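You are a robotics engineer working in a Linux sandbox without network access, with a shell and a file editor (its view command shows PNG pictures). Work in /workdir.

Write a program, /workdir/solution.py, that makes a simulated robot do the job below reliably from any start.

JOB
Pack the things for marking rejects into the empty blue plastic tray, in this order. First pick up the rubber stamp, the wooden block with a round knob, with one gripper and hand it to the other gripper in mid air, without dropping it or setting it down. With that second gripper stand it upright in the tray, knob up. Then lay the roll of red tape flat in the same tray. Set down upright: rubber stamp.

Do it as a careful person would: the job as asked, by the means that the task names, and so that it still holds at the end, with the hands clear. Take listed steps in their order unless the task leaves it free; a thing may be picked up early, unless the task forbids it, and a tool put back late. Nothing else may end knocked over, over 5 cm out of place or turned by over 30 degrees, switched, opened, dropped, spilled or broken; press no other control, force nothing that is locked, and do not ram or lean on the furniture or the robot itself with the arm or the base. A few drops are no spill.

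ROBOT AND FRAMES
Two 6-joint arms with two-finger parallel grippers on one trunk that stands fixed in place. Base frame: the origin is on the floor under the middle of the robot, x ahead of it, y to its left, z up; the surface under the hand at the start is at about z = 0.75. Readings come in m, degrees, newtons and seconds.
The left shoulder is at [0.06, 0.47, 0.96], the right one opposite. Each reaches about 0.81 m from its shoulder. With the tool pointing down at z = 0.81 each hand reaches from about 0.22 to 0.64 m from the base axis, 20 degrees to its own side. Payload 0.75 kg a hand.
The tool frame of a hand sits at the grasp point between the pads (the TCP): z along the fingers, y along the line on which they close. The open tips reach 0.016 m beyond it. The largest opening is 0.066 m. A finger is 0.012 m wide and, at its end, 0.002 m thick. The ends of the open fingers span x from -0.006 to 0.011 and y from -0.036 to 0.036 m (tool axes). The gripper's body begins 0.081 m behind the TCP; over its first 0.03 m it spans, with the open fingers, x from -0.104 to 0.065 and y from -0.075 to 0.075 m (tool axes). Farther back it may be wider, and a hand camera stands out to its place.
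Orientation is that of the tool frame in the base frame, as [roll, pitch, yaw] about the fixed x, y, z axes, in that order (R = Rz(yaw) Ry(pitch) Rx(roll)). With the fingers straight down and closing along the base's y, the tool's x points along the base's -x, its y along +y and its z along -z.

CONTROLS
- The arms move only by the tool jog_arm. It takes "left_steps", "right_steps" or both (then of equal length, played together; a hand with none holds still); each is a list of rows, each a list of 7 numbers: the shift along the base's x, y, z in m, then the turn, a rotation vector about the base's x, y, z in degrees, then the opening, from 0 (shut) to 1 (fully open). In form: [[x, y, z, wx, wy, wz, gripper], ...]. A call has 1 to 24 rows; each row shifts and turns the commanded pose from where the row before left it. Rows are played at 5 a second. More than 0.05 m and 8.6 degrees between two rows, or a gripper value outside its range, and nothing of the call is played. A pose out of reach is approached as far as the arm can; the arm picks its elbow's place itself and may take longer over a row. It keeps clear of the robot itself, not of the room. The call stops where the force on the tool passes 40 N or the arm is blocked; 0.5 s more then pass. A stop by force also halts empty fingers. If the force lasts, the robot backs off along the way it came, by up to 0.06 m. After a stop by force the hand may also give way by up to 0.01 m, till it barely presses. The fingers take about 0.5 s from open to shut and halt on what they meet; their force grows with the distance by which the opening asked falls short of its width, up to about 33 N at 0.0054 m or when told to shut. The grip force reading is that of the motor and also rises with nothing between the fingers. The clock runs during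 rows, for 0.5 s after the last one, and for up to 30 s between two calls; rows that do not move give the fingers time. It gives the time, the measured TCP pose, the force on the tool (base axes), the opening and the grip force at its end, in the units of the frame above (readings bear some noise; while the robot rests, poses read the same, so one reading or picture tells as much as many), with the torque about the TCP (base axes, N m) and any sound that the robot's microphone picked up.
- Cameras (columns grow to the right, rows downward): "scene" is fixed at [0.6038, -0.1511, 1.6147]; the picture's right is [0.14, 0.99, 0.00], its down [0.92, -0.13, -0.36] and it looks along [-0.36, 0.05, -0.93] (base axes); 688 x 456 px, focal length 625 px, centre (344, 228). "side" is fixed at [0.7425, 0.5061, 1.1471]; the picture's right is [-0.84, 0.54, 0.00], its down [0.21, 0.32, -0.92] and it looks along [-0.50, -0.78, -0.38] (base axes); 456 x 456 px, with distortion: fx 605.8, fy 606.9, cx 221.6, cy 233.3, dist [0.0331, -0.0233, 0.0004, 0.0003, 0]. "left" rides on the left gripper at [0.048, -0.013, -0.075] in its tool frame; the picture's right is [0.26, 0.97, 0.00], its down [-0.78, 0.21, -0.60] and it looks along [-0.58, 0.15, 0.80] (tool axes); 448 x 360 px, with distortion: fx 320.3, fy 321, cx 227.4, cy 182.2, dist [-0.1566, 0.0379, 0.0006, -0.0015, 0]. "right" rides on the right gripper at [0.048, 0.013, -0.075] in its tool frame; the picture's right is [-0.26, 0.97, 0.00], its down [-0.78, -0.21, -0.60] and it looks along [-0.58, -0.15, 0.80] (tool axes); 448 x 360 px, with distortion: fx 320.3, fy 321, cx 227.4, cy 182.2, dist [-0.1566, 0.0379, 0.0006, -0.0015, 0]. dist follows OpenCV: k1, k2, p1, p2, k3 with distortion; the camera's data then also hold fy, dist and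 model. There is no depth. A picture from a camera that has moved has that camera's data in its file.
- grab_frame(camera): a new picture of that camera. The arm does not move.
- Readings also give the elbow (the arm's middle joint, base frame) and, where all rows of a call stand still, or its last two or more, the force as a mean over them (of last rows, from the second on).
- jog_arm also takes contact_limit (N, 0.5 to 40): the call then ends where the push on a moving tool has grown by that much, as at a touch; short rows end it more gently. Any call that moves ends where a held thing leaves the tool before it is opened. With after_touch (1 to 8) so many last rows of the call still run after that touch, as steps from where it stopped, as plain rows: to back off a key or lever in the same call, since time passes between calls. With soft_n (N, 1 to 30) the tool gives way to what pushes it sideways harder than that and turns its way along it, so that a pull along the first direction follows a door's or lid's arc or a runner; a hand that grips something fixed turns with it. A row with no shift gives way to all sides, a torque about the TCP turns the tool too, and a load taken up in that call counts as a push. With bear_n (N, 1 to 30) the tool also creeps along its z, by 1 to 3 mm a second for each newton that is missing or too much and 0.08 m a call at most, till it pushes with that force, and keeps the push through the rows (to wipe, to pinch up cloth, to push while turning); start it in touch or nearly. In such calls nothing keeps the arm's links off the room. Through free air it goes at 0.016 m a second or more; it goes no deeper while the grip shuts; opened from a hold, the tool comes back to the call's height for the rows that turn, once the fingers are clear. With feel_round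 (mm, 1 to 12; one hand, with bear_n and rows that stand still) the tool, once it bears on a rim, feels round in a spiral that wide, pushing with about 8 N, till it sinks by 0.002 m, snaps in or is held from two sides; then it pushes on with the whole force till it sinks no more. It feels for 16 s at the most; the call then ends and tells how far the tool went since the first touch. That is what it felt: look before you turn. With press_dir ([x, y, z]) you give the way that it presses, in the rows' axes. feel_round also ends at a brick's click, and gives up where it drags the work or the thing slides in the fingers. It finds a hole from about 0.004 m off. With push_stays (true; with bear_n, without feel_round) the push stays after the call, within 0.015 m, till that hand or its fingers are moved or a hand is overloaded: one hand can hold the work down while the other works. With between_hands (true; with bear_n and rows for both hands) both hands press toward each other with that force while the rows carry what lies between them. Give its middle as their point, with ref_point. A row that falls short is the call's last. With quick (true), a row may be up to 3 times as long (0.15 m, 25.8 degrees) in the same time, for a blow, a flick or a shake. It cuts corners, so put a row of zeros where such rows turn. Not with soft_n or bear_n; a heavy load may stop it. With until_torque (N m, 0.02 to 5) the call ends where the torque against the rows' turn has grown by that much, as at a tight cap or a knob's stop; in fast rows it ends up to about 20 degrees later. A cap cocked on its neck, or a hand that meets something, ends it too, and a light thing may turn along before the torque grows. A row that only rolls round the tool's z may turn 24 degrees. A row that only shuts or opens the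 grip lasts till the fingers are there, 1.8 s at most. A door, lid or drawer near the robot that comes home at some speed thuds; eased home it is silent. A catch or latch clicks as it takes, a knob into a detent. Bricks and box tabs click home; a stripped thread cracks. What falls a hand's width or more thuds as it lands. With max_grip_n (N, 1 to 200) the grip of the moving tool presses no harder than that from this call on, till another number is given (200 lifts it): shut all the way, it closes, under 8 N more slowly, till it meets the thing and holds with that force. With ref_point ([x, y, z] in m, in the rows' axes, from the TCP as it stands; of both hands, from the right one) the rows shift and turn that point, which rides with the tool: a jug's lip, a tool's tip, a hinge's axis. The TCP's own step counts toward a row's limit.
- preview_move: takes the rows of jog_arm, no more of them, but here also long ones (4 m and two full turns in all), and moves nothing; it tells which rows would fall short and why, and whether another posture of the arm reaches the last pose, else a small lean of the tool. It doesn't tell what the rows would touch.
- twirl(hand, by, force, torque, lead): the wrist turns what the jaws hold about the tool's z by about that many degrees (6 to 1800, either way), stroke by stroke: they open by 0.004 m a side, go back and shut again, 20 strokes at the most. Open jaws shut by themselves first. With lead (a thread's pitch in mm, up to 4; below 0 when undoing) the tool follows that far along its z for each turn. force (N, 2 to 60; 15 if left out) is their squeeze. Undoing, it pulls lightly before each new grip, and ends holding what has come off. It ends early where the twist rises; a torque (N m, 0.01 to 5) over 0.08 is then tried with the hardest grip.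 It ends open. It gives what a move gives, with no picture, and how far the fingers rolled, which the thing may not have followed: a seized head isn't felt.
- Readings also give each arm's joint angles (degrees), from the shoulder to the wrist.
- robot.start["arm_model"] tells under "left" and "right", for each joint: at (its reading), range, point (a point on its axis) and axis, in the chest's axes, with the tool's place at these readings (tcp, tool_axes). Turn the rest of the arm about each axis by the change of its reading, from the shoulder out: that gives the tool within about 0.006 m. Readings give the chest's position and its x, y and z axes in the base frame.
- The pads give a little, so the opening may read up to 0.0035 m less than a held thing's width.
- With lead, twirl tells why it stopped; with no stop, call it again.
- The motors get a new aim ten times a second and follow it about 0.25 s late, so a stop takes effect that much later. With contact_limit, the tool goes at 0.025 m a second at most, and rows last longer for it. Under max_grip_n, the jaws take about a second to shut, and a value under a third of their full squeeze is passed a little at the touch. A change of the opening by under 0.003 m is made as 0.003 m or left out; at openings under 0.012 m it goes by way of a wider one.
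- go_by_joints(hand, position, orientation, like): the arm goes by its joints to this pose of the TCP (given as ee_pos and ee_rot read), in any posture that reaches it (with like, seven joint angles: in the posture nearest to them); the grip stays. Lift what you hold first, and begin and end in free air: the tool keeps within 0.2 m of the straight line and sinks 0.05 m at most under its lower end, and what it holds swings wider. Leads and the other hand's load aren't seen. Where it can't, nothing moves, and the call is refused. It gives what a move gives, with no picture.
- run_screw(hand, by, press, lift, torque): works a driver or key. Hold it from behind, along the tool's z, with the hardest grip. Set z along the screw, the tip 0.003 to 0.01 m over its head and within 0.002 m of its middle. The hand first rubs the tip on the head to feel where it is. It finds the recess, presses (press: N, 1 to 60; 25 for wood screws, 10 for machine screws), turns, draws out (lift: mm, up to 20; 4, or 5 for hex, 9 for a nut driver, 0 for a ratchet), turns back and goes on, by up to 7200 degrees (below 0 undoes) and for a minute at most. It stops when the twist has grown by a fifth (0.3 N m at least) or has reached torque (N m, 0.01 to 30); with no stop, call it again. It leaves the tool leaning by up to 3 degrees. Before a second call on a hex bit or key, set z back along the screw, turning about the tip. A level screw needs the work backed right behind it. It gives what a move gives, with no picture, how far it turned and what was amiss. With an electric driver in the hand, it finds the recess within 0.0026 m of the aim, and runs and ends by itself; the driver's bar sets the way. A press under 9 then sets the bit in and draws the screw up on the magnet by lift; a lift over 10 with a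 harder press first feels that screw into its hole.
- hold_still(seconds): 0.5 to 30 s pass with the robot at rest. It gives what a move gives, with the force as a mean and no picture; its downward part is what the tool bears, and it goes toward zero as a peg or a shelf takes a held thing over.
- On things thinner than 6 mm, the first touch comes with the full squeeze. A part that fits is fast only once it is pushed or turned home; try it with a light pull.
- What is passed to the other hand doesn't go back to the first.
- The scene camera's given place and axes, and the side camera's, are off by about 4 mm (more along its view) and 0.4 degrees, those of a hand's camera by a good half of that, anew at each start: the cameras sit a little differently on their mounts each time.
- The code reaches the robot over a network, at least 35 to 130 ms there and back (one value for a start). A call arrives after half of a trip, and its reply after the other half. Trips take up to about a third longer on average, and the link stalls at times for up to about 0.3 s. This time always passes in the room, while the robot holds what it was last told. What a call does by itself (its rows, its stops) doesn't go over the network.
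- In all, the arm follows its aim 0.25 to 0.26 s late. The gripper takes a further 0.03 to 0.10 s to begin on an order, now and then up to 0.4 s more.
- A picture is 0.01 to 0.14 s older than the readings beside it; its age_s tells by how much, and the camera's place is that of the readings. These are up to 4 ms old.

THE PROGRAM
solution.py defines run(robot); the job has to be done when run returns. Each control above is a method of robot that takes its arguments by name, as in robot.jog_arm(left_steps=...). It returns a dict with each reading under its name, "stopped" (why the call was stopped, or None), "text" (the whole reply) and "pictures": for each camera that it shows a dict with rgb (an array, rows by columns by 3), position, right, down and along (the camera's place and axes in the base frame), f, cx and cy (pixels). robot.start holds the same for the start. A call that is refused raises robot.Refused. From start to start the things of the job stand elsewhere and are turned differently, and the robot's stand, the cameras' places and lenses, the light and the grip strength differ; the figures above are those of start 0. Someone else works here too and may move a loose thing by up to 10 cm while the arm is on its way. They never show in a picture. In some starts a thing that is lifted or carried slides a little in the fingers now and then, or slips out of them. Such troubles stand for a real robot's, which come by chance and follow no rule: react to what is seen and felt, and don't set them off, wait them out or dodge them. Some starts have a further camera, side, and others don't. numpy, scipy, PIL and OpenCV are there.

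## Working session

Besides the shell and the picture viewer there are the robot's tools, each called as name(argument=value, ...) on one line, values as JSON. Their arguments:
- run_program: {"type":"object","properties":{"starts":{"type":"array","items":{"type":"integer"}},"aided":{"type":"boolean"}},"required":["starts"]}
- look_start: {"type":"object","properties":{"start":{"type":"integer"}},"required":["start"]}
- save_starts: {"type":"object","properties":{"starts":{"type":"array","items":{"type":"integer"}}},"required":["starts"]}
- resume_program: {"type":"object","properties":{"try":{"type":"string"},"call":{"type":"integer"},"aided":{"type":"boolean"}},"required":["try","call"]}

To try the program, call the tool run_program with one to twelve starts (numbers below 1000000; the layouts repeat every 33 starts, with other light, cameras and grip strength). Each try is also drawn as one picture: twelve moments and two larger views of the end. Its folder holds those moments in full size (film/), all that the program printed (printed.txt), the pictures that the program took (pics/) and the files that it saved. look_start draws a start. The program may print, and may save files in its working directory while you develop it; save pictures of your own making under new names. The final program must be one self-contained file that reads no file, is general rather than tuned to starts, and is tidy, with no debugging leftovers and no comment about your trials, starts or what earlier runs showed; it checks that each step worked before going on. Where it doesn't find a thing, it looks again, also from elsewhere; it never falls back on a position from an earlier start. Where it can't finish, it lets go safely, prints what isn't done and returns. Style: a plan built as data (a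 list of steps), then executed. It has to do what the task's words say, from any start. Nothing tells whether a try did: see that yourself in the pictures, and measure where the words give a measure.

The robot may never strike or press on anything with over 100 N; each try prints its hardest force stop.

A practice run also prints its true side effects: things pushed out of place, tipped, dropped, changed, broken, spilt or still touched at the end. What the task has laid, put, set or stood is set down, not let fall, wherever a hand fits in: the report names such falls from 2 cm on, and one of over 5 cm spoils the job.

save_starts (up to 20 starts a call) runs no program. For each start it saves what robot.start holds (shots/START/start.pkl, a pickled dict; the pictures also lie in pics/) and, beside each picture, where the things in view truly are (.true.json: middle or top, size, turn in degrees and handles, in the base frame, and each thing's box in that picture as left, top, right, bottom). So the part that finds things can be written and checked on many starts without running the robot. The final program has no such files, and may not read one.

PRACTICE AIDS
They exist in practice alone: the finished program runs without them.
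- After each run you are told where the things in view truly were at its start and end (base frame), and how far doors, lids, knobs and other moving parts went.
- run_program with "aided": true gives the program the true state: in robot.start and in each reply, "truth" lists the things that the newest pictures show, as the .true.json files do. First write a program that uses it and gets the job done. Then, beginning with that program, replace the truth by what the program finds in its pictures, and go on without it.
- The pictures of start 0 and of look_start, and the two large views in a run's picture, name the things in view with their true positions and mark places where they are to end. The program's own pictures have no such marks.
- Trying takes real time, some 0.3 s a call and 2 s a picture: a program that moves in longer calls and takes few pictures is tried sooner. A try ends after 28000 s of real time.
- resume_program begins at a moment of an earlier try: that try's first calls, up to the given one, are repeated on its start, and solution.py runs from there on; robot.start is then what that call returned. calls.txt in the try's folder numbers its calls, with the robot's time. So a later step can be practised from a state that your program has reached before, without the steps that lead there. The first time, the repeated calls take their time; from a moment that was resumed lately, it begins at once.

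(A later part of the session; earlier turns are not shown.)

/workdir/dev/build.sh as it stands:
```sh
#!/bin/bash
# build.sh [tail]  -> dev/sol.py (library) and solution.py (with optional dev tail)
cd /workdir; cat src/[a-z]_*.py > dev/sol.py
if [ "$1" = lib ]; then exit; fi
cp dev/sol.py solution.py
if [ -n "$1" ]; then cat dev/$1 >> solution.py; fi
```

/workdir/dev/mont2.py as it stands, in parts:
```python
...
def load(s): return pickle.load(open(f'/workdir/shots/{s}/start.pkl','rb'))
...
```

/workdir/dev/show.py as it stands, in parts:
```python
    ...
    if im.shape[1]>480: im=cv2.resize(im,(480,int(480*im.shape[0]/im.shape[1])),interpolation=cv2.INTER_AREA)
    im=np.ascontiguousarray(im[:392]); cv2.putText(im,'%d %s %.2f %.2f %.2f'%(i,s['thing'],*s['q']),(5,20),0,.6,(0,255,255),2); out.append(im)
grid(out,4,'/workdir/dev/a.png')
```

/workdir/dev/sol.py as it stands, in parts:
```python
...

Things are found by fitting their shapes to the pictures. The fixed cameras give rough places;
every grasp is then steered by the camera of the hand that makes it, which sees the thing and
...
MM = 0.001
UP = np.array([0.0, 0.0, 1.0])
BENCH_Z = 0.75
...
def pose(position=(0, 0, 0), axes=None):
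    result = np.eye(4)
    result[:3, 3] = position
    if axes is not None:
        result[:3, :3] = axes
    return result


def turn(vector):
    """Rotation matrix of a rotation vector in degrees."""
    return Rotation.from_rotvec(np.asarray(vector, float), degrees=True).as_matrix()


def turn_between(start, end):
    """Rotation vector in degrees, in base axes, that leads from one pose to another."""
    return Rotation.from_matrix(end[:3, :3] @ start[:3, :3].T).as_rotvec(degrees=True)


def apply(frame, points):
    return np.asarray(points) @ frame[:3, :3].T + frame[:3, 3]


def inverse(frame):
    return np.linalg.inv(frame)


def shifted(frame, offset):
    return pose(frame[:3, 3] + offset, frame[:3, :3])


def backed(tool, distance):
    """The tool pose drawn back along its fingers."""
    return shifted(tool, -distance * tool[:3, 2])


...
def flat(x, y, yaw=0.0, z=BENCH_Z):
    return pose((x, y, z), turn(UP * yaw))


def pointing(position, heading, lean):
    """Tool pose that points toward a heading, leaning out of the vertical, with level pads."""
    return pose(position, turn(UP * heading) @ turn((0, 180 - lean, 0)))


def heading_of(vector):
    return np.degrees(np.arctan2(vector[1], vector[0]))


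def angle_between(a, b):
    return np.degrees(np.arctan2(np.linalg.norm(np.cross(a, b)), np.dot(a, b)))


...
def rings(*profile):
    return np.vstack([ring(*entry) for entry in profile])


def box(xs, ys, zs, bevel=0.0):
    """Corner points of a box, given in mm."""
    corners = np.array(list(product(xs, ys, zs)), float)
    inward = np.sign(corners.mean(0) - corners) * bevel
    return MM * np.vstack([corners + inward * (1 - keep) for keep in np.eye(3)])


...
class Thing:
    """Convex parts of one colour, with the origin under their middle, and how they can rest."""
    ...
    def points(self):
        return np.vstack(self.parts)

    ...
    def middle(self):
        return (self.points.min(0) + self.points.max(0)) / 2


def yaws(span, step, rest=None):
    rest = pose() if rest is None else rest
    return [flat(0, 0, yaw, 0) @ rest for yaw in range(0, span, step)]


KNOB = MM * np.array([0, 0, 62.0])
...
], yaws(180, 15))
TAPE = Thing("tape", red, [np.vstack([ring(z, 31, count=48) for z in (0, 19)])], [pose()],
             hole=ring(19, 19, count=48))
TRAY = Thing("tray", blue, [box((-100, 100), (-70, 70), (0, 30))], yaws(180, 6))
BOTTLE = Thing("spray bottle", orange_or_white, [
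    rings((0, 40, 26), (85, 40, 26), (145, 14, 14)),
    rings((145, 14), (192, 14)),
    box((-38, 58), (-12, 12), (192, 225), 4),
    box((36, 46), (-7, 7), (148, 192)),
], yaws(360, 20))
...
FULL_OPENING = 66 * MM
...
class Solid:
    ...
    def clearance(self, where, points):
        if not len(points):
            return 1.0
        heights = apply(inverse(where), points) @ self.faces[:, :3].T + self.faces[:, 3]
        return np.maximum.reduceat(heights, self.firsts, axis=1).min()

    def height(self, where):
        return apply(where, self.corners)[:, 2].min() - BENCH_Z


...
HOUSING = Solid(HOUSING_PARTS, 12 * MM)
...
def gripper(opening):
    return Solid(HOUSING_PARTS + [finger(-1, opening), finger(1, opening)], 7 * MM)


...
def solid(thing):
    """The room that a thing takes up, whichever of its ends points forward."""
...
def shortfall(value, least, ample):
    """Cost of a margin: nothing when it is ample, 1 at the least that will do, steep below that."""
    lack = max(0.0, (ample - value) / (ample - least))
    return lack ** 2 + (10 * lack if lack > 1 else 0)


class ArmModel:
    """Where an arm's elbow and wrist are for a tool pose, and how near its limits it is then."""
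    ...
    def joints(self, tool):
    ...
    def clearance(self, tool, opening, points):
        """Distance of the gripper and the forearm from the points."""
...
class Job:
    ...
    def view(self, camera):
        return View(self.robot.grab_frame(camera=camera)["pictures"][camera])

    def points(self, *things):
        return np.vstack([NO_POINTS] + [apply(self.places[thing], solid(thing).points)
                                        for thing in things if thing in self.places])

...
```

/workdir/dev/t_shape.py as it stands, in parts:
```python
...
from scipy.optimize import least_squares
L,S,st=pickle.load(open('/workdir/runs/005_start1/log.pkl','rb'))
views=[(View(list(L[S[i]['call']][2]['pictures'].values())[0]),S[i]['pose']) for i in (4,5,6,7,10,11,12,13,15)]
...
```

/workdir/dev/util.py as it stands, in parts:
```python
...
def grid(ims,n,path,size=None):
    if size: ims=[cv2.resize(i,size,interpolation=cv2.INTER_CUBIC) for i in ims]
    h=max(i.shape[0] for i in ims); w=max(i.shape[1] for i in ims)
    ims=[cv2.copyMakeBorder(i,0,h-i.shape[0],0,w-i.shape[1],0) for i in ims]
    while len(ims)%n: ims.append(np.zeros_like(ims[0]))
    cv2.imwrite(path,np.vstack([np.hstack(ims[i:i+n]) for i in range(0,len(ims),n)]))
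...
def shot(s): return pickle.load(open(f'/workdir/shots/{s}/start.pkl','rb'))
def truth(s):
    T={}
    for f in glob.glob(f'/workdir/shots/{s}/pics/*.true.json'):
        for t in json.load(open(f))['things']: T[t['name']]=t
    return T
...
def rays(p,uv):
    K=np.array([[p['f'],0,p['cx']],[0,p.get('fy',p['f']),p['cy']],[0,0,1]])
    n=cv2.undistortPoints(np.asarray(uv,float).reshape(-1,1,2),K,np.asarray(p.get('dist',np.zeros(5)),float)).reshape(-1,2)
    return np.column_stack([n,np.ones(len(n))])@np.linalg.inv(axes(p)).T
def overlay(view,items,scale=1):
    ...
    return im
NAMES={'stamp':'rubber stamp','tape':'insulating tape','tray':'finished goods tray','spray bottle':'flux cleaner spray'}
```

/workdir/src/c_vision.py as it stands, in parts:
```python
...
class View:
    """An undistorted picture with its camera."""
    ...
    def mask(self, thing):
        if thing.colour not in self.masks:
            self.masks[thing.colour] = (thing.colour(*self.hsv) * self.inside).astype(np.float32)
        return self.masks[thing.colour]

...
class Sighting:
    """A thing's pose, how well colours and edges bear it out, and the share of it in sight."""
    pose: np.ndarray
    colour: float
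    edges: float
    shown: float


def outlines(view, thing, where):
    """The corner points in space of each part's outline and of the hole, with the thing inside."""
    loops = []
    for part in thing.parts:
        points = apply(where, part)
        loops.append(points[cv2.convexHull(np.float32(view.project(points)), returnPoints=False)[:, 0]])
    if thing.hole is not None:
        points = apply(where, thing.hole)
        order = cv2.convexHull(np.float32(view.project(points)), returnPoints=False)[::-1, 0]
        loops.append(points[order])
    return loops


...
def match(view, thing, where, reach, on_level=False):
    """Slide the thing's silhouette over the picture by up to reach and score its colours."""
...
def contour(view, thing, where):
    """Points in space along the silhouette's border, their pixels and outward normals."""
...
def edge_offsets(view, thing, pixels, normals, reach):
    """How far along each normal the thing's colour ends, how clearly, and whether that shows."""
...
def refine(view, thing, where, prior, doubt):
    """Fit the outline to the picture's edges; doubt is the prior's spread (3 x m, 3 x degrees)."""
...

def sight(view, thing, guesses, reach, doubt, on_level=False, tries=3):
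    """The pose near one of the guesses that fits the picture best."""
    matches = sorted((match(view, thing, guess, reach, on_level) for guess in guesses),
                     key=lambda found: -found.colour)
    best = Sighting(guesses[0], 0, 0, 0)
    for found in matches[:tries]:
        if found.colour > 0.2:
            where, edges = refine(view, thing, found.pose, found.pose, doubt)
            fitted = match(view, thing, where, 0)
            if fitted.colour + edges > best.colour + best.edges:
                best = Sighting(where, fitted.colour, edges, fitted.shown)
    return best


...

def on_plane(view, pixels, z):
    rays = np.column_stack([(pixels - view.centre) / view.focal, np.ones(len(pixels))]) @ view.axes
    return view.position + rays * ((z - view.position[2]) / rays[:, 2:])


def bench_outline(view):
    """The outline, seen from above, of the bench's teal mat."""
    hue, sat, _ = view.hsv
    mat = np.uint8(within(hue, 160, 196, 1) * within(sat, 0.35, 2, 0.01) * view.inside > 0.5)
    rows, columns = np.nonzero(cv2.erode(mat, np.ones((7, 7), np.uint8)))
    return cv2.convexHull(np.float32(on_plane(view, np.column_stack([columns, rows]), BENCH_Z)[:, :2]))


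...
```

```bash
cd /workdir; python - <<'E'
import re
p='src/b_things.py'; s=open(p).read()
a=s.index('KNOB = '); b=s.index('TAPE = Thing')
s=s[:a]+'''KNOB = MM * np.array([0, 0, 61.0])
STAMP = Thing("stamp", wood, [
    box((-30, 30), (-15, 15), (3, 18), 2.3),
    rings((18, 8.5), (36, 7)),
    rings((36, 7), (55, 14.5), (61, 15.7), (67, 14.8), (71, 12.9), (74, 8.1), (78, 0.3)),
], yaws(180, 15))
'''+s[b:]
open(p,'w').write(s)
p='src/c_vision.py'; s=open(p).read()
s=s.replace('''def outlines(view, thing, where):''','''def in_front(view, points):
    """The corners of a convex part, cut off just in front of the camera."""
    depth = view.depth(points) - 15 * MM
    ahead = depth > 0
    if ahead.all() or not ahead.any():
        return points
    share = depth[ahead, None] / (depth[ahead, None] - depth[~ahead])
    cuts = points[ahead, None] + share[..., None] * (points[~ahead] - points[ahead, None])
    return np.vstack([points[ahead], cuts.reshape(-1, 3)])


def outlines(view, thing, where):''')
s=s.replace('''        points = apply(where, part)
        loops.append(''','''        points = in_front(view, apply(where, part))
        loops.append(''')
open(p,'w').write(s)
E
cd dev; ./build.sh lib; cat > t_tray.py <<'E'
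from util import *
from sol import *
import time
L,S,st=pickle.load(open('/workdir/runs/005_start1/log.pkl','rb'))
out=[]
for i in (16,17,18,19,26,27):
    s=S[i]; v=View(list(L[s['call']][2]['pictures'].values())[0]); g=s['guesses'][0]
    t=time.time()
    f=sight(v,TRAY,[shifted(g,(x*MM,y*MM,0)) for x,y in product((-25,0,25),repeat=2)],0.015,(0.012,)*3+(3,)*3)
    print(i,((f.pose-g)[:3,3]*1e3).round(1),turn_between(g,f.pose).round(1),'%.2f %.2f %.2f'%(f.colour,f.edges,f.shown),round(time.time()-t,2))
    out.append(overlay(v,[(TRAY,f.pose,(0,255,255))]))
grid(out,3,'a.png')
# tape radius from scene
rs=[]
for s in range(0,40,2):
    v=View(shot(s)['pictures']['scene']); T=truth(s)['insulating tape']
    f=sight(v,TAPE,[flat(*T['centre'][:2])],0.02,(0.02,0.02,1e-4,.01,.01,20),True)
    pts,px,nr=contour(v,TAPE,f.pose); off,w,sh=edge_offsets(v,TAPE,px,nr,3)
    r=np.linalg.norm(pts[:,:2]-f.pose[:2,3],axis=1); k=v.depth(f.pose[:3,3])/v.focal*1e3
    if w.sum()>10: rs.append([np.median(off[(r>.025)&(w>.3)])*k,np.median(off[(r<.025)&(w>.3)])*k])
print(np.nanmean(rs,0),np.nanstd(rs,0))
E
python t_tray.py
```

```text
16 [-8.4  2.4  3.8] [ 2.  -2.5  1.2] 0.65 0.85 0.19 0.06
17 [-25.8  22.5   2.8] [-0.5  0.1  1.1] 0.58 0.56 0.18 0.04
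18 [-6.9 19.6  8.4] [5.7 2.8 0.4] 0.58 0.49 0.17 0.05
19 [ 5.3 -1.5  3.7] [-1.4  0.8 -0.7] 0.60 0.64 0.20 0.04
26 [ 19.2  -5.  -17. ] [-1.6 -0.4 -0.3] 0.38 0.35 0.22 0.03
27 [ 19.8  -2.7 -15. ] [-0.8  0.   0. ] 0.34 0.35 0.29 0.04
[ 0.03306435 -0.53414557] [0.24700462 0.82822289]
```

View /workdir/dev/a.png

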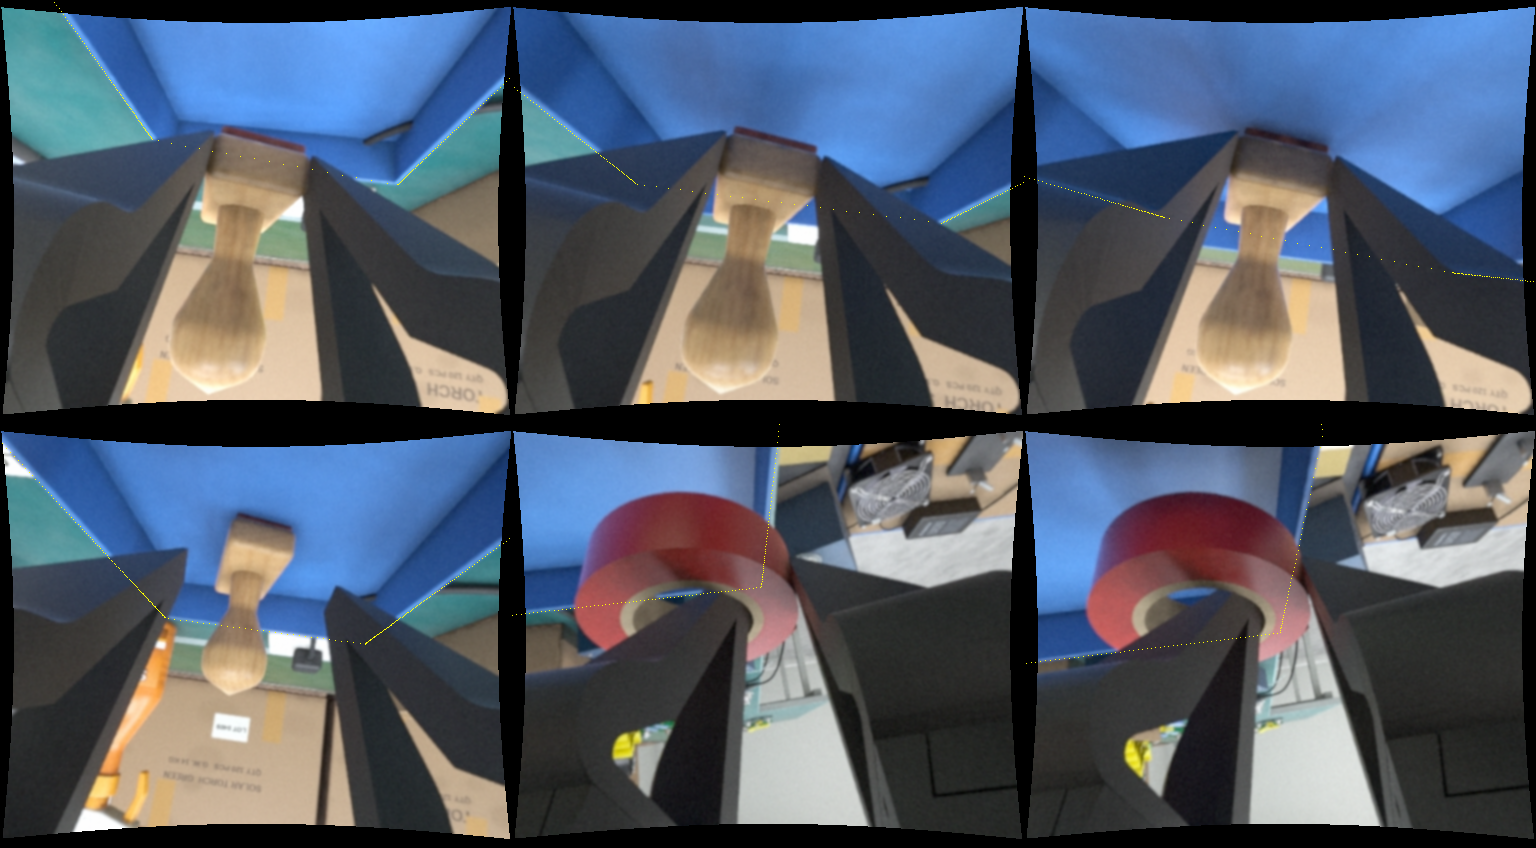

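```bash
cd /workdir; cp -r src src_v1; python - <<'E'
p='src/c_vision.py'; s=open(p).read()
a=s.index('def sight('); b=s.index('def on_plane')
s=s[:a]+'''def sight(view, thing, guesses, reach, doubt, on_level=False):
    """The pose within reach of one of the guesses that fits the picture best."""
    matches = [(match(view, thing, guess, reach, on_level), guess) for guess in guesses]
    best = Sighting(pose(), 0, 0, 0)
    for found, guess in sorted(matches, key=lambda pair: -pair[0].colour)[:6]:
        if found.colour > 0.2:
            where, edges = refine(view, thing, found.pose, guess, doubt)
            fitted = match(view, thing, where, 0)
            if fitted.colour + edges > best.colour + best.edges:
                best = Sighting(where, fitted.colour, edges, fitted.shown)
    return best


def search_bench(view, thing):
    """Look for a thing at rest anywhere on the working part of the bench."""
    tile = 0.1
    rows, columns = np.nonzero(view.mask(thing) > 0.5)
    coloured = on_plane(view, np.column_stack([columns, rows]), BENCH_Z + thing.middle[2])[:, :2]
    guesses = [shifted(rest, (*centre, BENCH_Z))
               for centre in product(np.arange(0.3, 0.75, tile), np.arange(-0.4, 0.25, tile))
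               if np.sum(np.abs(coloured - centre).max(1) < 0.7 * tile) > 60
               for rest in thing.rests]
    return sight(view, thing, guesses, 0.7 * tile, (0.1, 0.1, 1e-4, 0.01, 0.01, 20), True)


'''+s[b:]
s=s.replace('''    shown: float

''','''    shown: float

    def beats(self, colour, edges):
        return self.colour > colour and self.edges > edges

''',1)
s=s.replace("return view.position + rays * ((z - view.position[2]) / rays[:, 2:])","return view.position + rays * ((z - view.position[2]) / np.minimum(rays[:, 2:], -0.05))")
open(p,'w').write(s)
E
cat > src/e_grasps.py <<'E'
# ---------------------------------------------------------------- choosing grasps and places

TRAY_FLOOR = 2 * MM
TRAY_INSIDE = MM * np.array([97.0, 67.0])
TAPE_RADIUS = 31 * MM
TAPE_WALL = 23.5 * MM
BLOCK_OPENING = 56 * MM
RELEASE = {STAMP: 44 * MM, TAPE: 34 * MM}
HOLDING = {STAMP: (22 * MM, 34 * MM), TAPE: (10 * MM, 21 * MM)}
NO_POINTS = np.zeros((0, 3))
HALF_TURN = pose(axes=turn(UP * 180))
TOO_COSTLY = 60


def knob_grasp(heading, lean):
    """The tool on the knob, in the stamp's frame."""
    return backed(pointing(KNOB, heading, lean), 1 * MM)


def block_grasp(lean=40):
    """The tool astride the block's forward end, leaning away from the knob."""
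    return pointing(MM * np.array([28, 0, 19]), 180, lean)


def wall_grasp(heading, lean, side):
    """The tool on the roll's wall, with one finger in the hole and the other outside."""
    tool = pointing((0, 0, 0), 0, lean)
    fingertip = apply(tool, MM * np.array([2.5, 0, 16]))
    aim = np.array([0.1 * MM * lean, side * TAPE_WALL, 7 * MM])
    return pose(axes=turn(UP * heading)) @ shifted(tool, aim - fingertip)


def cheapest(options):
    """The (cost, choice) pair of least cost."""
    return min(options, key=lambda option: option[0], default=(np.inf, None))


def best_few(options, count):
    return sorted(options, key=lambda option: option[0])[:count]


def hands_apart(giver, taker):
    """Clearance between the two grippers while the taker closes in and the giver lets go."""
    stages = [(31 * MM, backed(taker, 15 * MM), BLOCK_OPENING), (31 * MM, taker, BLOCK_OPENING),
              (31 * MM, taker, 30 * MM), (RELEASE[STAMP], taker, 30 * MM)]
    return min(gripper(opening).clearance(tool, apply(giver, gripper(giver_opening).points))
               for giver_opening, tool, opening in stages)


def choose_block_end(giver):
    """The giver's pose on the stamp, seen from the block's end that leaves the taker most room."""
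    return cheapest((shortfall(hands_apart(turned, block_grasp()), 3 * MM, 14 * MM), turned)
                    for turned in (giver, HALF_TURN @ giver))


@lru_cache(maxsize=None)
def handover_cost(heading, lean):
    return choose_block_end(knob_grasp(heading, lean))[0]


def hand_cost(arm, tool, opening, tall, low, clutter=45 * MM):
    """Cost of a tool pose: the arm's strain and its nearness to tall things and to low ones."""
    return (arm.strain(tool) + shortfall(arm.clearance(tool, opening, tall), 10 * MM, 40 * MM)
            + shortfall(gripper(opening).clearance(tool, low), 3 * MM, 15 * MM)
            + shortfall(HOUSING.height(tool), clutter - 12 * MM, clutter + 8 * MM))


def choose_knob_grasp(arm, stamp, tall, low):
    options = []
    for heading, lean in product(range(0, 360, 10), (45, 50, 55, 60)):
        tool = stamp @ knob_grasp(heading, lean)
        if arm.strain(tool) < TOO_COSTLY:
            off_length = abs((heading + 90) % 180 - 90)
            cost = (hand_cost(arm, tool, FULL_OPENING, tall, low) + handover_cost(off_length, lean)
                    + 0.5 * hand_cost(arm, backed(tool, 70 * MM), FULL_OPENING, tall, low)
                    + 0.3 * (off_length / 90) ** 2 + 0.006 * abs(lean - 55))
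            options.append((cost, knob_grasp(heading, lean)))
    return cheapest(options)


def choose_meeting(giver, taker, grasp, bench, tall):
    """The pose over the bench at which the stamp, in this grasp of the giver, is offered."""
    def tools(stamp):
        return (giver, stamp @ grasp), (taker, stamp @ block_grasp())

    def strain(stamp):
        inland = cv2.pointPolygonTest(bench, tuple(stamp[:2, 3]), True)
        return (sum(arm.strain(tool) for arm, tool in tools(stamp))
                + 0.5 * (angle_between(stamp[:3, 2], UP) / 24) ** 2
                + shortfall(inland, 20 * MM, 100 * MM))

    def crowding(stamp):
        return sum(0.5 * arm.strain(backed(tool, 60 * MM))
                   + shortfall(HOUSING.height(tool), 60 * MM, 90 * MM)
                   + sum(shortfall(arm.clearance(backed(tool, back), BLOCK_OPENING, tall), 30 * MM, 70 * MM)
                         for back in (0, 60 * MM))
                   for arm, tool in tools(stamp))

    stamps = [pose((x, y, BENCH_Z + 75 * MM), turn((0, tilt, 0)) @ turn(UP * yaw))
              for x, y, yaw, tilt in product(np.arange(0.36, 0.5, 0.04), np.arange(-0.16, 0, 0.04),
                                             range(40, 141, 10), (0, -12, -24))]
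    return cheapest((cost + crowding(stamp), stamp)
                    for cost, stamp in best_few(((strain(stamp), stamp) for stamp in stamps), 150))


def wall_margins(tray, points):
    return (TRAY_INSIDE - np.abs(apply(inverse(tray), points)[:, :2])).min(1)


def level_distances(spots, points):
    """For each spot, how far the nearest of the points is, seen from above."""
    if not len(points):
        return np.ones(len(spots))
    return np.linalg.norm(spots[:, None, :2] - points[None, :, :2], axis=2).min(1)


def footprint(thing, where):
    points = solid(thing).points
    return apply(where, points[points[:, 2] < 4 * MM])


def choose_place(arm, thing, grasp, tray, taken, tall, tilts=(0, 8, -8, 16, -16, 24, -24)):
    """The thing's pose in the tray, as level as the grasp allows; the stamp leaves the tape room."""
    spots = apply(tray, MM * np.array(list(product(range(-60, 61, 10), range(-30, 31, 10), [0]))))
    spots = spots + TRAY_FLOOR * UP
    walls = apply(tray, solid(TRAY).points)
    toward = heading_of(tray[:3, 3] - arm.shoulder) - heading_of(grasp[:3, 1]) + 90
    room = np.minimum(wall_margins(tray, spots), level_distances(spots, taken)) - TAPE_RADIUS
    options = []
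    for swing in range(-45, 46, 15):
        for spot, tape_room in zip(spots, room):
            where = pose(spot, turn(UP * (toward + swing)))
            if thing is STAMP:
                foot = footprint(thing, where)
                margin = min(wall_margins(tray, foot).min(), level_distances(foot, taken).min())
                left_over = np.minimum(room, level_distances(spots, foot) - TAPE_RADIUS).max()
                cost = shortfall(margin, 8 * MM, 28 * MM) + shortfall(left_over, 6 * MM, 24 * MM)
            else:
                cost = shortfall(tape_room, 4 * MM, 24 * MM)
            options.append((cost + 0.1 * (swing / 45) ** 2, where))
    tilted = []
    for (cost, where), tilt in product(best_few(options, 120), tilts):
        stance = pose(axes=turn(tilt * grasp[:3, 1]))
        where = where @ shifted(stance, UP * max(0, -apply(stance, thing.parts[0])[:, 2].min()))
        tilted.append((cost + (tilt / 14) ** 2 + arm.strain(where @ grasp), where))
    return cheapest(
        (cost + shortfall(gripper(RELEASE[thing]).clearance(where @ grasp, walls), 2 * MM, 15 * MM)
         + shortfall(arm.clearance(where @ grasp, RELEASE[thing], tall), 8 * MM, 35 * MM), where)
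        for cost, where in best_few(tilted, 150))


def choose_wall_grasp(arm, tape, tray, taken, tall, low):
    """The most upright grasp on the roll that also reaches its place in the tray."""
    opening, outward = RELEASE[TAPE], heading_of(tape[:3, 3] - arm.shoulder)
    options = []
    for lean, side in product(range(10, 41, 5), (-1, 1)):
        placing = choose_place(arm, TAPE, wall_grasp(0, lean, side), tray, taken, tall, (0,))[0]
        for swing in range(-120, 121, 15):
            grasp = wall_grasp(outward + swing - heading_of(tape[:3, 0]), lean, side)
            if arm.strain(tape @ grasp) < TOO_COSTLY:
                cost = (hand_cost(arm, tape @ grasp, opening, tall, low, 35 * MM)
                        + 0.5 * hand_cost(arm, backed(tape @ grasp, 80 * MM), opening, tall, low))
                options.append((cost + placing + (lean / 40) ** 2 + 0.2 * (swing / 90) ** 2, grasp))
    return cheapest(options)


E
cat > dev/t_plan.py <<'E'
from util import *
from sol import *
import time,sys
d=shot(0); R=ArmModel(d['arm_model']['right'],np.array(d['chest position'])); Lf=ArmModel(d['arm_model']['left'],np.array(d['chest position']))
def P(T,n,dy=0): t=T[n]; return flat(*t['centre'][:2],t['yaw']+dy)
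def lean(t): return angle_between(t[:3,2],-UP)
def slack(a,t): return 1e3*(a.upper+a.fore-np.linalg.norm(a.joints(t)[1]-a.shoulder))
for s in eval(sys.argv[1]):
    t0=time.time()
    T=truth(s); st=P(T,'rubber stamp'); tp=P(T,'insulating tape'); tr=P(T,'finished goods tray',90); bo=shifted(P(T,'flux cleaner spray',180),(-.006,-.006,0))
    bench=bench_outline(View(shot(s)['pictures']['scene']))
    tall=apply(bo,solid(BOTTLE).points); low=np.vstack([apply(tr,solid(TRAY).points),apply(tp,solid(TAPE).points)])
    c,g=choose_knob_grasp(R,st,tall,low); tool=st@g
    c2,g=choose_block_end(g)
    line='%2d pick c%.1f h%3.0f d%3.0f l%.0f clr%3.0f'%(s,c,heading_of(tool[:3,2]),heading_of(g[:3,2]),lean(tool),1e3*R.clearance(tool,FULL_OPENING,tall))
    c,m=choose_meeting(R,Lf,g,bench,tall)
    line+=' |meet c%.1f %.2f %.2f y%3.0f t%2.0f'%(c,*m[:2,3],heading_of(m[:3,0]),angle_between(m[:3,2],UP))
    c,p=choose_place(Lf,STAMP,block_grasp(),tr,NO_POINTS,tall); u=apply(inverse(tr),p[:3,3])*1e3
    line+=' |put c%.1f %3.0f %3.0f t%.0f w%2.0f s%2.0f'%(c,u[0],u[1],angle_between(p[:3,2],UP),1e3*gripper(.044).clearance(p@block_grasp(),apply(tr,solid(TRAY).points)),slack(Lf,p@block_grasp()))
    sp=apply(p,solid(STAMP).points); tall2=np.vstack([tall,sp])
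    c,g=choose_wall_grasp(R,tp,tr,sp,tall2,apply(tr,solid(TRAY).points)); tool=tp@g
    c2,q=choose_place(R,TAPE,g,tr,sp,tall2); u=apply(inverse(tr),q[:3,3])*1e3
    line+=' |tape c%.1f h%3.0f l%.0f clr%3.0f c%.1f %3.0f %3.0f t%2.0f w%2.0f st%2.0f s%2.0f'%(c,heading_of(tool[:3,2]),lean(tool),1e3*R.clearance(tool,.034,tall),c2,u[0],u[1],angle_between(q[:3,2],UP),1e3*gripper(.034).clearance(q@g,apply(tr,solid(TRAY).points)),1e3*gripper(.034).clearance(q@g,sp),slack(R,q@g))
    print(line,'%.0fs'%(time.time()-t0),flush=True)
E
cd dev; ./build.sh lib; export OMP_NUM_THREADS=1 OPENBLAS_NUM_THREADS=1; (python t_plan.py 'range(17)' > /tmp/p1.txt 2>&1 &  python t_plan.py 'range(17,33)' > /tmp/p2.txt 2>&1; wait); cat /tmp/p1.txt /tmp/p2.txt
```

```text
 0 pick c0.5 h-51 d 50 l50 clr 46 |meet c0.2 0.36 -0.12 y 90 t12 |put c0.0  40 -10 t0 w13 s64 |tape c0.9 h -8 l25 clr 87 c0.5 -40 -20 t 0 w 9 st27 s52 3s
 1 pick c0.0 h  0 d  0 l55 clr 64 |meet c0.0 0.40 -0.12 y 90 t 0 |put c0.0  40  10 t0 w13 s62 |tape c1.6 h  9 l35 clr 77 c0.8 -40   0 t 8 w11 st35 s37 2s
 2 pick c1.3 h-18 d-70 l45 clr 23 |meet c0.0 0.40 -0.12 y 90 t 0 |put c0.1 -40  -0 t0 w15 s76 |tape c1.1 h 11 l30 clr 80 c0.5  40  20 t 0 w10 st39 s35 2s
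 3 pick c0.9 h-13 d-50 l50 clr 22 |meet c0.0 0.36 -0.16 y120 t 0 |put c0.0  40 -10 t0 w13 s64 |tape c0.9 h  9 l25 clr 71 c0.5 -40 -20 t 0 w 9 st27 s52 2s
 4 pick c0.4 h  2 d-40 l45 clr 39 |meet c0.0 0.48 -0.08 y110 t 0 |put c0.5 -20 -20 t8 w17 s52 |tape c1.7 h 65 l20 clr 64 c1.4  40  20 t 0 w10 st15 s38 3s
 5 pick c0.6 h-49 d 50 l50 clr 32 |meet c0.2 0.36 -0.12 y 90 t12 |put c0.2  40  10 t0 w14 s95 |tape c0.5 h 26 l20 clr 72 c0.2 -30 -20 t 0 w18 st37 s48 2s
 6 pick c0.8 h-22 d-60 l55 clr 27 |meet c0.0 0.40 -0.12 y130 t 0 |put c0.0  40 -20 t0 w14 s61 |tape c0.9 h -0 l25 clr 30 c0.4 -30  10 t 0 w12 st26 s56 2s
 7 pick c0.6 h-13 d-50 l50 clr 31 |meet c0.0 0.36 -0.16 y120 t 0 |put c0.0  40 -10 t0 w13 s64 |tape c0.9 h 11 l25 clr 84 c0.5 -40 -20 t 0 w 9 st27 s52 2s
 8 pick c0.4 h-35 d 40 l45 clr 41 |meet c0.1 0.44 -0.04 y 80 t 0 |put c0.1  40  20 t0 w15 s86 |tape c0.3 h 42 l15 clr 54 c0.1 -40 -10 t 0 w17 st27 s52 2s
 9 pick c0.6 h-10 d-40 l45 clr 28 |meet c0.0 0.48 -0.08 y110 t 0 |put c0.0 -40 -10 t0 w15 s45 |tape c0.4 h 20 l20 clr 80 c0.1  40  10 t 0 w11 st31 s56 2s
10 pick c0.0 h-25 d  0 l55 clr 45 |meet c0.0 0.40 -0.12 y 90 t 0 |put c0.1  40  10 t0 w13 s84 |tape c2.5 h 13 l40 clr107 c1.3 -30 -20 t 0 w 7 st45 s30 2s
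11 pick c0.0 h-13 d-10 l50 clr 42 |meet c0.0 0.36 -0.16 y100 t 0 |put c0.3 -40 -10 t8 w19 s53 |tape c15.5 h 12 l40 clr 77 c14.3  20 -10 t 0 w11 st 1 s52 2s
12 pick c0.6 h-42 d 50 l50 clr 38 |meet c0.2 0.44 -0.04 y 70 t12 |put c0.2 -40  10 t0 w16 s90 |tape c0.5 h 40 l15 clr 89 c0.4  40  20 t 0 w11 st29 s40 2s
13 pick c0.3 h-32 d  0 l55 clr 26 |meet c0.1 0.36 -0.12 y 80 t 0 |put c0.0  40 -20 t0 w14 s61 |tape c1.0 h 33 l15 clr 23 c0.5 -40   0 t 0 w14 st19 s47 2s
14 pick c0.4 h  1 d-40 l45 clr 38 |meet c0.0 0.36 -0.16 y120 t 0 |put c0.1 -40  10 t0 w15 s75 |tape c1.0 h 10 l30 clr 68 c0.5  40  20 t 0 w 9 st31 s43 2s
15 pick c0.5 h-31 d 40 l45 clr 34 |meet c0.1 0.36 -0.16 y 90 t12 |put c0.0  40  20 t0 w13 s49 |tape c2.2 h  9 l40 clr 86 c1.0 -30 -20 t 0 w 6 st48 s35 2s
16 pick c0.4 h-37 d 40 l45 clr 44 |meet c0.1 0.44 -0.12 y 90 t12 |put c0.5 -30  10 t8 w14 s63 |tape c2.2 h 66 l40 clr 43 c1.0  40 -20 t 0 w 6 st39 s40 2s
17 pick c0.2 h  2 d-10 l55 clr 29 |meet c0.0 0.40 -0.12 y 90 t 0 |put c0.0  40  10 t0 w13 s62 |tape c1.6 h  4 l35 clr 50 c0.8 -40   0 t 8 w11 st35 s37 3s
18 pick c0.1 h-27 d-10 l45 clr 32 |meet c0.0 0.36 -0.16 y100 t 0 |put c0.0  40 -10 t0 w13 s64 |tape c0.9 h -8 l25 clr 88 c0.5 -40 -20 t 0 w 9 st27 s52 3s
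19 pick c0.0 h-37 d  0 l55 clr 42 |meet c0.0 0.36 -0.16 y 90 t 0 |put c0.1  40  10 t0 w14 s72 |tape c0.6 h 13 l20 clr 92 c0.3 -30 -20 t 0 w18 st37 s38 2s
20 pick c0.6 h-64 d 50 l50 clr 46 |meet c0.2 0.44 -0.04 y 70 t12 |put c0.0  40 -20 t0 w14 s61 |tape c0.6 h 41 l10 clr 94 c0.6 -40   0 t 0 w13 st23 s33 2s
21 pick c0.0 h-29 d  0 l55 clr 71 |meet c0.2 0.40 -0.16 y100 t12 |put c0.4  20  20 t0 w10 s67 |tape c2.0 h 64 l25 clr 50 c1.6 -60  30 t 0 w 3 st37 s48 2s
22 pick c0.7 h  4 d-60 l55 clr 33 |meet c0.0 0.40 -0.12 y130 t 0 |put c0.1 -40 -20 t0 w15 s76 |tape c0.6 h 24 l25 clr 64 c0.2  30  20 t 0 w15 st45 s45 2s
23 pick c0.5 h  4 d-30 l55 clr 31 |meet c0.0 0.36 -0.16 y110 t 0 |put c0.0 -40 -20 t0 w15 s74 |tape c0.2 h 40 l15 clr 42 c0.1  40  10 t 0 w14 st27 s57 3s
24 pick c1.0 h-27 d-60 l55 clr 22 |meet c0.0 0.40 -0.12 y130 t 0 |put c0.0  40 -20 t0 w14 s61 |tape c0.6 h 41 l10 clr 96 c0.6 -40   0 t 0 w13 st23 s33 2s
25 pick c0.0 h-25 d -0 l50 clr 37 |meet c0.0 0.36 -0.16 y 90 t 0 |put c0.1  40  20 t0 w15 s78 |tape c0.6 h 10 l25 clr 76 c0.2 -30 -20 t 0 w14 st44 s46 2s
26 pick c0.9 h-49 d 70 l50 clr 45 |meet c0.3 0.40 -0.12 y 80 t12 |put c0.5  20 -20 t0 w 9 s41 |tape c2.0 h 21 l20 clr 78 c1.7 -60 -30 t 0 w 3 st35 s41 2s
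27 pick c0.4 h-31 d-20 l45 clr 27 |meet c0.0 0.40 -0.12 y100 t 0 |put c0.0  40  10 t0 w13 s62 |tape c1.6 h 12 l35 clr 80 c0.8 -40   0 t 8 w11 st35 s37 2s
28 pick c0.0 h-16 d  0 l55 clr 48 |meet c0.0 0.40 -0.12 y 90 t 0 |put c0.2 -40  -0 t0 w14 s94 |tape c16.0 h 10 l40 clr 91 c2.3  40  10 t 8 w 3 st41 s30 2s
29 pick c0.9 h-10 d-50 l50 clr 23 |meet c0.0 0.36 -0.16 y120 t 0 |put c0.1  40  -0 t0 w13 s78 |tape c0.9 h 11 l25 clr 68 c0.5 -40 -10 t 8 w11 st34 s55 2s
30 pick c0.4 h-57 d 40 l45 clr 40 |meet c0.1 0.36 -0.16 y 80 t12 |put c0.1 -40  20 t0 w17 s61 |tape c1.3 h 11 l30 clr 75 c0.5  40  10 t 8 w12 st28 s48 2s
31 pick c0.3 h  3 d-20 l45 clr 28 |meet c0.0 0.40 -0.12 y100 t 0 |put c0.0  40  10 t0 w13 s62 |tape c1.6 h 11 l35 clr 77 c0.8 -40   0 t 8 w11 st35 s37 2s
32 pick c0.3 h-42 d-10 l55 clr 26 |meet c0.0 0.36 -0.16 y 90 t 0 |put c0.0 -40  10 t0 w15 s49 |tape c0.3 h 40 l10 clr 41 c0.2  40   0 t 0 w14 st28 s47 2s
```

```bash
cd /workdir; python - <<'E'
p='src/e_grasps.py'; s=open(p).read()
a=s.index('def choose_place(')
s=s[:a]+'''def place_options(arm, thing, grasp, tray, taken, tall, tilts=(0, 8, -8, 16, -16, 24, -24)):
    """For each free spot in the tray, the best pose for the thing there, with its cost."""
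    walls = apply(tray, solid(TRAY).points)
    toward = heading_of(tray[:3, 3] - arm.shoulder) - heading_of(grasp[:3, 1]) + 90
    stances = []
    for tilt in tilts:
        stance = pose(axes=turn(tilt * grasp[:3, 1]))
        lowest = min(0, apply(stance, thing.parts[0])[:, 2].min())
        stances.append(((tilt / 14) ** 2, shifted(stance, -lowest * UP)))

    def crowding(tool):
        return (shortfall(gripper(RELEASE[thing]).clearance(tool, walls), 2 * MM, 15 * MM)
                + shortfall(arm.clearance(tool, RELEASE[thing], tall), 8 * MM, 35 * MM))

    options = []
    for x, y in product(range(-60, 61, 12), range(-30, 31, 12)):
        ways = []
        for swing in range(-45, 46, 15):
            level = pose(apply(tray, (x * MM, y * MM, TRAY_FLOOR)), turn(UP * (toward + swing)))
            foot = footprint(thing, level)
            margin = min(wall_margins(tray, foot).min(), level_distances(foot, taken).min())
            if margin > 4 * MM:
                cost = shortfall(margin, 6 * MM, 26 * MM) + 0.1 * (swing / 45) ** 2
                ways += [(cost + tilted + arm.strain(level @ stance @ grasp), level @ stance)
                         for tilted, stance in stances]
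        if ways:
            options.append(cheapest((cost + crowding(where @ grasp), where)
                                    for cost, where in best_few(ways, 5)))
    return options


def leave_room_for_tape(arm, options, tray, taken, tall):
    """The stamp's options, each with the added cost of then laying the tape beside it."""
    layings = best_few(((cost, tape, tape @ grasp)
                        for grasp in (wall_grasp(0, 35, side) for side in (-1, 1))
                        for cost, tape in place_options(arm, TAPE, grasp, tray, taken, tall, (0, 8))), 80)

    def laying_cost(stamp):
        points = apply(stamp, solid(STAMP).points)
        gaps = level_distances(np.array([tape[:3, 3] for _, tape, _ in layings]), points) - TAPE_RADIUS
        return min((cost + shortfall(free, 6 * MM, 24 * MM)
                    + shortfall(gripper(RELEASE[TAPE]).clearance(tool, points), 8 * MM, 35 * MM)
                    for (cost, _, tool), free in zip(layings, gaps) if free > 4 * MM), default=20)

    return [(cost + laying_cost(stamp), stamp) for cost, stamp in options] if layings else options


def choose_wall_grasp(arm, tape, tray, taken, tall, low):
    """The most upright grasp on the roll that also reaches its place in the tray."""
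    opening, outward = RELEASE[TAPE], heading_of(tape[:3, 3] - arm.shoulder)
    options = []
    for lean, side in product(range(10, 41, 6), (-1, 1)):
        tilts = (0, 8, 16) if lean == 40 else (0,)
        placing, _ = cheapest(place_options(arm, TAPE, wall_grasp(0, lean, side), tray, taken, tall, tilts))
        for swing in range(-120, 121, 15):
            grasp = wall_grasp(outward + swing - heading_of(tape[:3, 0]), lean, side)
            if arm.strain(tape @ grasp) < TOO_COSTLY:
                cost = (hand_cost(arm, tape @ grasp, opening, tall, low, 35 * MM)
                        + 0.5 * hand_cost(arm, backed(tape @ grasp, 80 * MM), opening, tall, low))
                options.append((cost + placing + (lean / 40) ** 2 + 0.2 * (swing / 90) ** 2, grasp))
    return cheapest(options)


'''
open(p,'w').write(s)
p='dev/t_plan.py'; s=open(p).read()
s=s.replace("choose_place(Lf,STAMP,block_grasp(),tr,NO_POINTS,tall)","cheapest(leave_room_for_tape(R,place_options(Lf,STAMP,block_grasp(),tr,NO_POINTS,tall),tr,NO_POINTS,tall))").replace("choose_place(R,TAPE,g,tr,sp,tall2)","cheapest(place_options(R,TAPE,g,tr,sp,tall2))")
s=s.replace("print(line,","print(line[:2]+line[line.index(' |put'):],")
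open(p,'w').write(s)
E
cd dev; ./build.sh lib; export OMP_NUM_THREADS=1 OPENBLAS_NUM_THREADS=1; (python t_plan.py '[0,1,4,5,10,11,15]' > /tmp/p1.txt 2>&1 &  python t_plan.py '[16,20,21,26,28,29,32]' > /tmp/p2.txt 2>&1; wait); cat /tmp/p1.txt /tmp/p2.txt
```

```text
 0 |put c0.2  48  18 t0 w18 s57 |tape c0.6 h -8 l28 clr 89 c0.0 -36  -6 t 0 w13 st34 s48 6s
 1 |put c1.0  48  18 t0 w18 s54 |tape c1.7 h  9 l40 clr 87 c0.5 -24 -18 t 0 w 8 st48 s43 6s
 4 |put c1.0 -36  30 t8 w 8 s67 |tape c0.3 h 35 l10 clr 89 c0.2  36 -18 t 0 w15 st39 s50 6s
 5 |put c0.4  48   6 t0 w17 s87 |tape c0.5 h 11 l22 clr 74 c0.1 -36  -6 t 0 w12 st32 s40 6s
10 |put c2.4  48  18 t0 w18 s76 |tape c2.4 h 73 l40 clr 65 c1.2 -48 -18 t 0 w 8 st26 s30 6s
11 |put c0.3  48 -18 t0 w12 s67 |tape c0.3 h 57 l22 clr 51 c0.0 -36   6 t 0 w21 st61 s51 6s
15 |put c2.0  48   6 t0 w13 s45 |tape c2.2 h  9 l40 clr 86 c1.0 -36 -18 t 0 w 7 st50 s34 6s
16 |put c1.6 -12  30 t0 w11 s63 |tape c2.0 h 66 l40 clr 43 c0.8  36 -18 t 0 w 8 st33 s39 6s
20 |put c0.4  48  18 t0 w18 s56 |tape c0.2 h 41 l10 clr 94 c0.2 -24 -18 t 0 w23 st33 s44 6s
21 |put c0.8  36 -30 t8 w10 s58 |tape c0.7 h  4 l28 clr 76 c0.2 -48  18 t 0 w16 st29 s51 6s
26 |put c0.8 -12  30 t0 w11 s68 |tape c0.6 h  6 l22 clr 86 c0.3  48 -18 t 0 w16 st36 s38 6s
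28 |put c20.6   0  18 t0 w 6 s117 |tape c67.4 h 70 l40 clr 45 c21.4 -60  -6 t16 w 3 st23 s22 5s
29 |put c0.2  48  18 t0 w18 s72 |tape c0.7 h 11 l28 clr 73 c0.2 -24 -18 t 0 w19 st45 s42 6s
32 |put c0.2 -48  -6 t0 w13 s48 |tape c0.2 h 40 l10 clr 85 c0.1  36   6 t 0 w14 st34 s43 6s
```

```bash
cd /workdir/dev; python - <<'E'
from util import *
for s in range(33):
    T=truth(s); tr=np.array(T['finished goods tray']['centre'][:2]); tp=np.array(T['insulating tape']['centre'][:2]); st=np.array(T['rubber stamp']['centre'][:2])
    R=np.array([.06,-.47]); L=np.array([.06,.47]); n=np.linalg.norm
    print(s,tr,'R%.0f L%.0f'%(1e3*n(tr-R),1e3*n(tr-L)),'tape R%.0f L%.0f'%(1e3*n(tp-R),1e3*n(tp-L)),'stamp R%.0f L%.0f'%(1e3*n(st-R),1e3*n(st-L)),end=' | ' if s%2==0 else '\n')
E
```

```text
0 [0.517 0.007] R661 L651 tape R401 L770 stamp R534 L791 | 1 [0.552 0.042] R710 L652 tape R492 L738 stamp R573 L732
2 [0.525 0.032] R684 L639 tape R481 L723 stamp R515 L824 | 3 [0.517 0.007] R661 L651 tape R451 L742 stamp R612 L813
4 [ 0.517 -0.064] R611 L703 tape R409 L784 stamp R511 L828 | 5 [0.479 0.014] R640 L619 tape R481 L724 stamp R533 L811
6 [ 0.482 -0.028] R611 L653 tape R468 L818 stamp R597 L838 | 7 [0.517 0.007] R661 L651 tape R452 L730 stamp R631 L806
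8 [0.46  0.002] R619 L616 tape R487 L716 stamp R591 L811 | 9 [ 0.502 -0.04 ] R617 L675 tape R477 L772 stamp R507 L849
10 [0.545 0.068] R724 L630 tape R502 L702 stamp R611 L763 | 11 [ 0.537 -0.004] R667 L672 tape R506 L709 stamp R498 L800
12 [0.476 0.004] R631 L625 tape R431 L738 stamp R589 L814 | 13 [ 0.482 -0.028] R611 L653 tape R503 L792 stamp R604 L858
14 [0.529 0.036] R690 L639 tape R512 L725 stamp R652 L785 | 15 [0.577 0.045] R730 L669 tape R493 L736 stamp R601 L788
16 [0.588 0.007] R712 L702 tape R536 L762 stamp R593 L833 | 17 [0.552 0.042] R710 L652 tape R558 L779 stamp R651 L793
18 [0.517 0.007] R661 L651 tape R393 L773 stamp R531 L804 | 19 [0.503 0.025] R664 L628 tape R452 L716 stamp R500 L802
20 [ 0.482 -0.028] R611 L653 tape R446 L730 stamp R504 L801 | 21 [ 0.565 -0.029] R670 L710 tape R457 L786 stamp R562 L785
22 [0.509 0.033] R674 L627 tape R523 L734 stamp R650 L795 | 23 [ 0.477 -0.007] R623 L634 tape R431 L738 stamp R541 L797
24 [ 0.482 -0.028] R611 L653 tape R487 L720 stamp R544 L816 | 25 [0.505 0.034] R672 L623 tape R451 L737 stamp R546 L784
26 [ 0.552 -0.028] R661 L700 tape R476 L764 stamp R557 L841 | 27 [0.552 0.042] R710 L652 tape R578 L697 stamp R590 L800
28 [0.548 0.088] R741 L620 tape R509 L722 stamp R622 L762 | 29 [0.517 0.028] R676 L636 tape R504 L722 stamp R608 L809
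30 [0.527 0.032] R686 L640 tape R498 L718 stamp R528 L798 | 31 [0.552 0.042] R710 L652 tape R544 L712 stamp R562 L789
32 [ 0.491 -0.037] R611 L665 tape R405 L749 stamp R585 L839 | 
```

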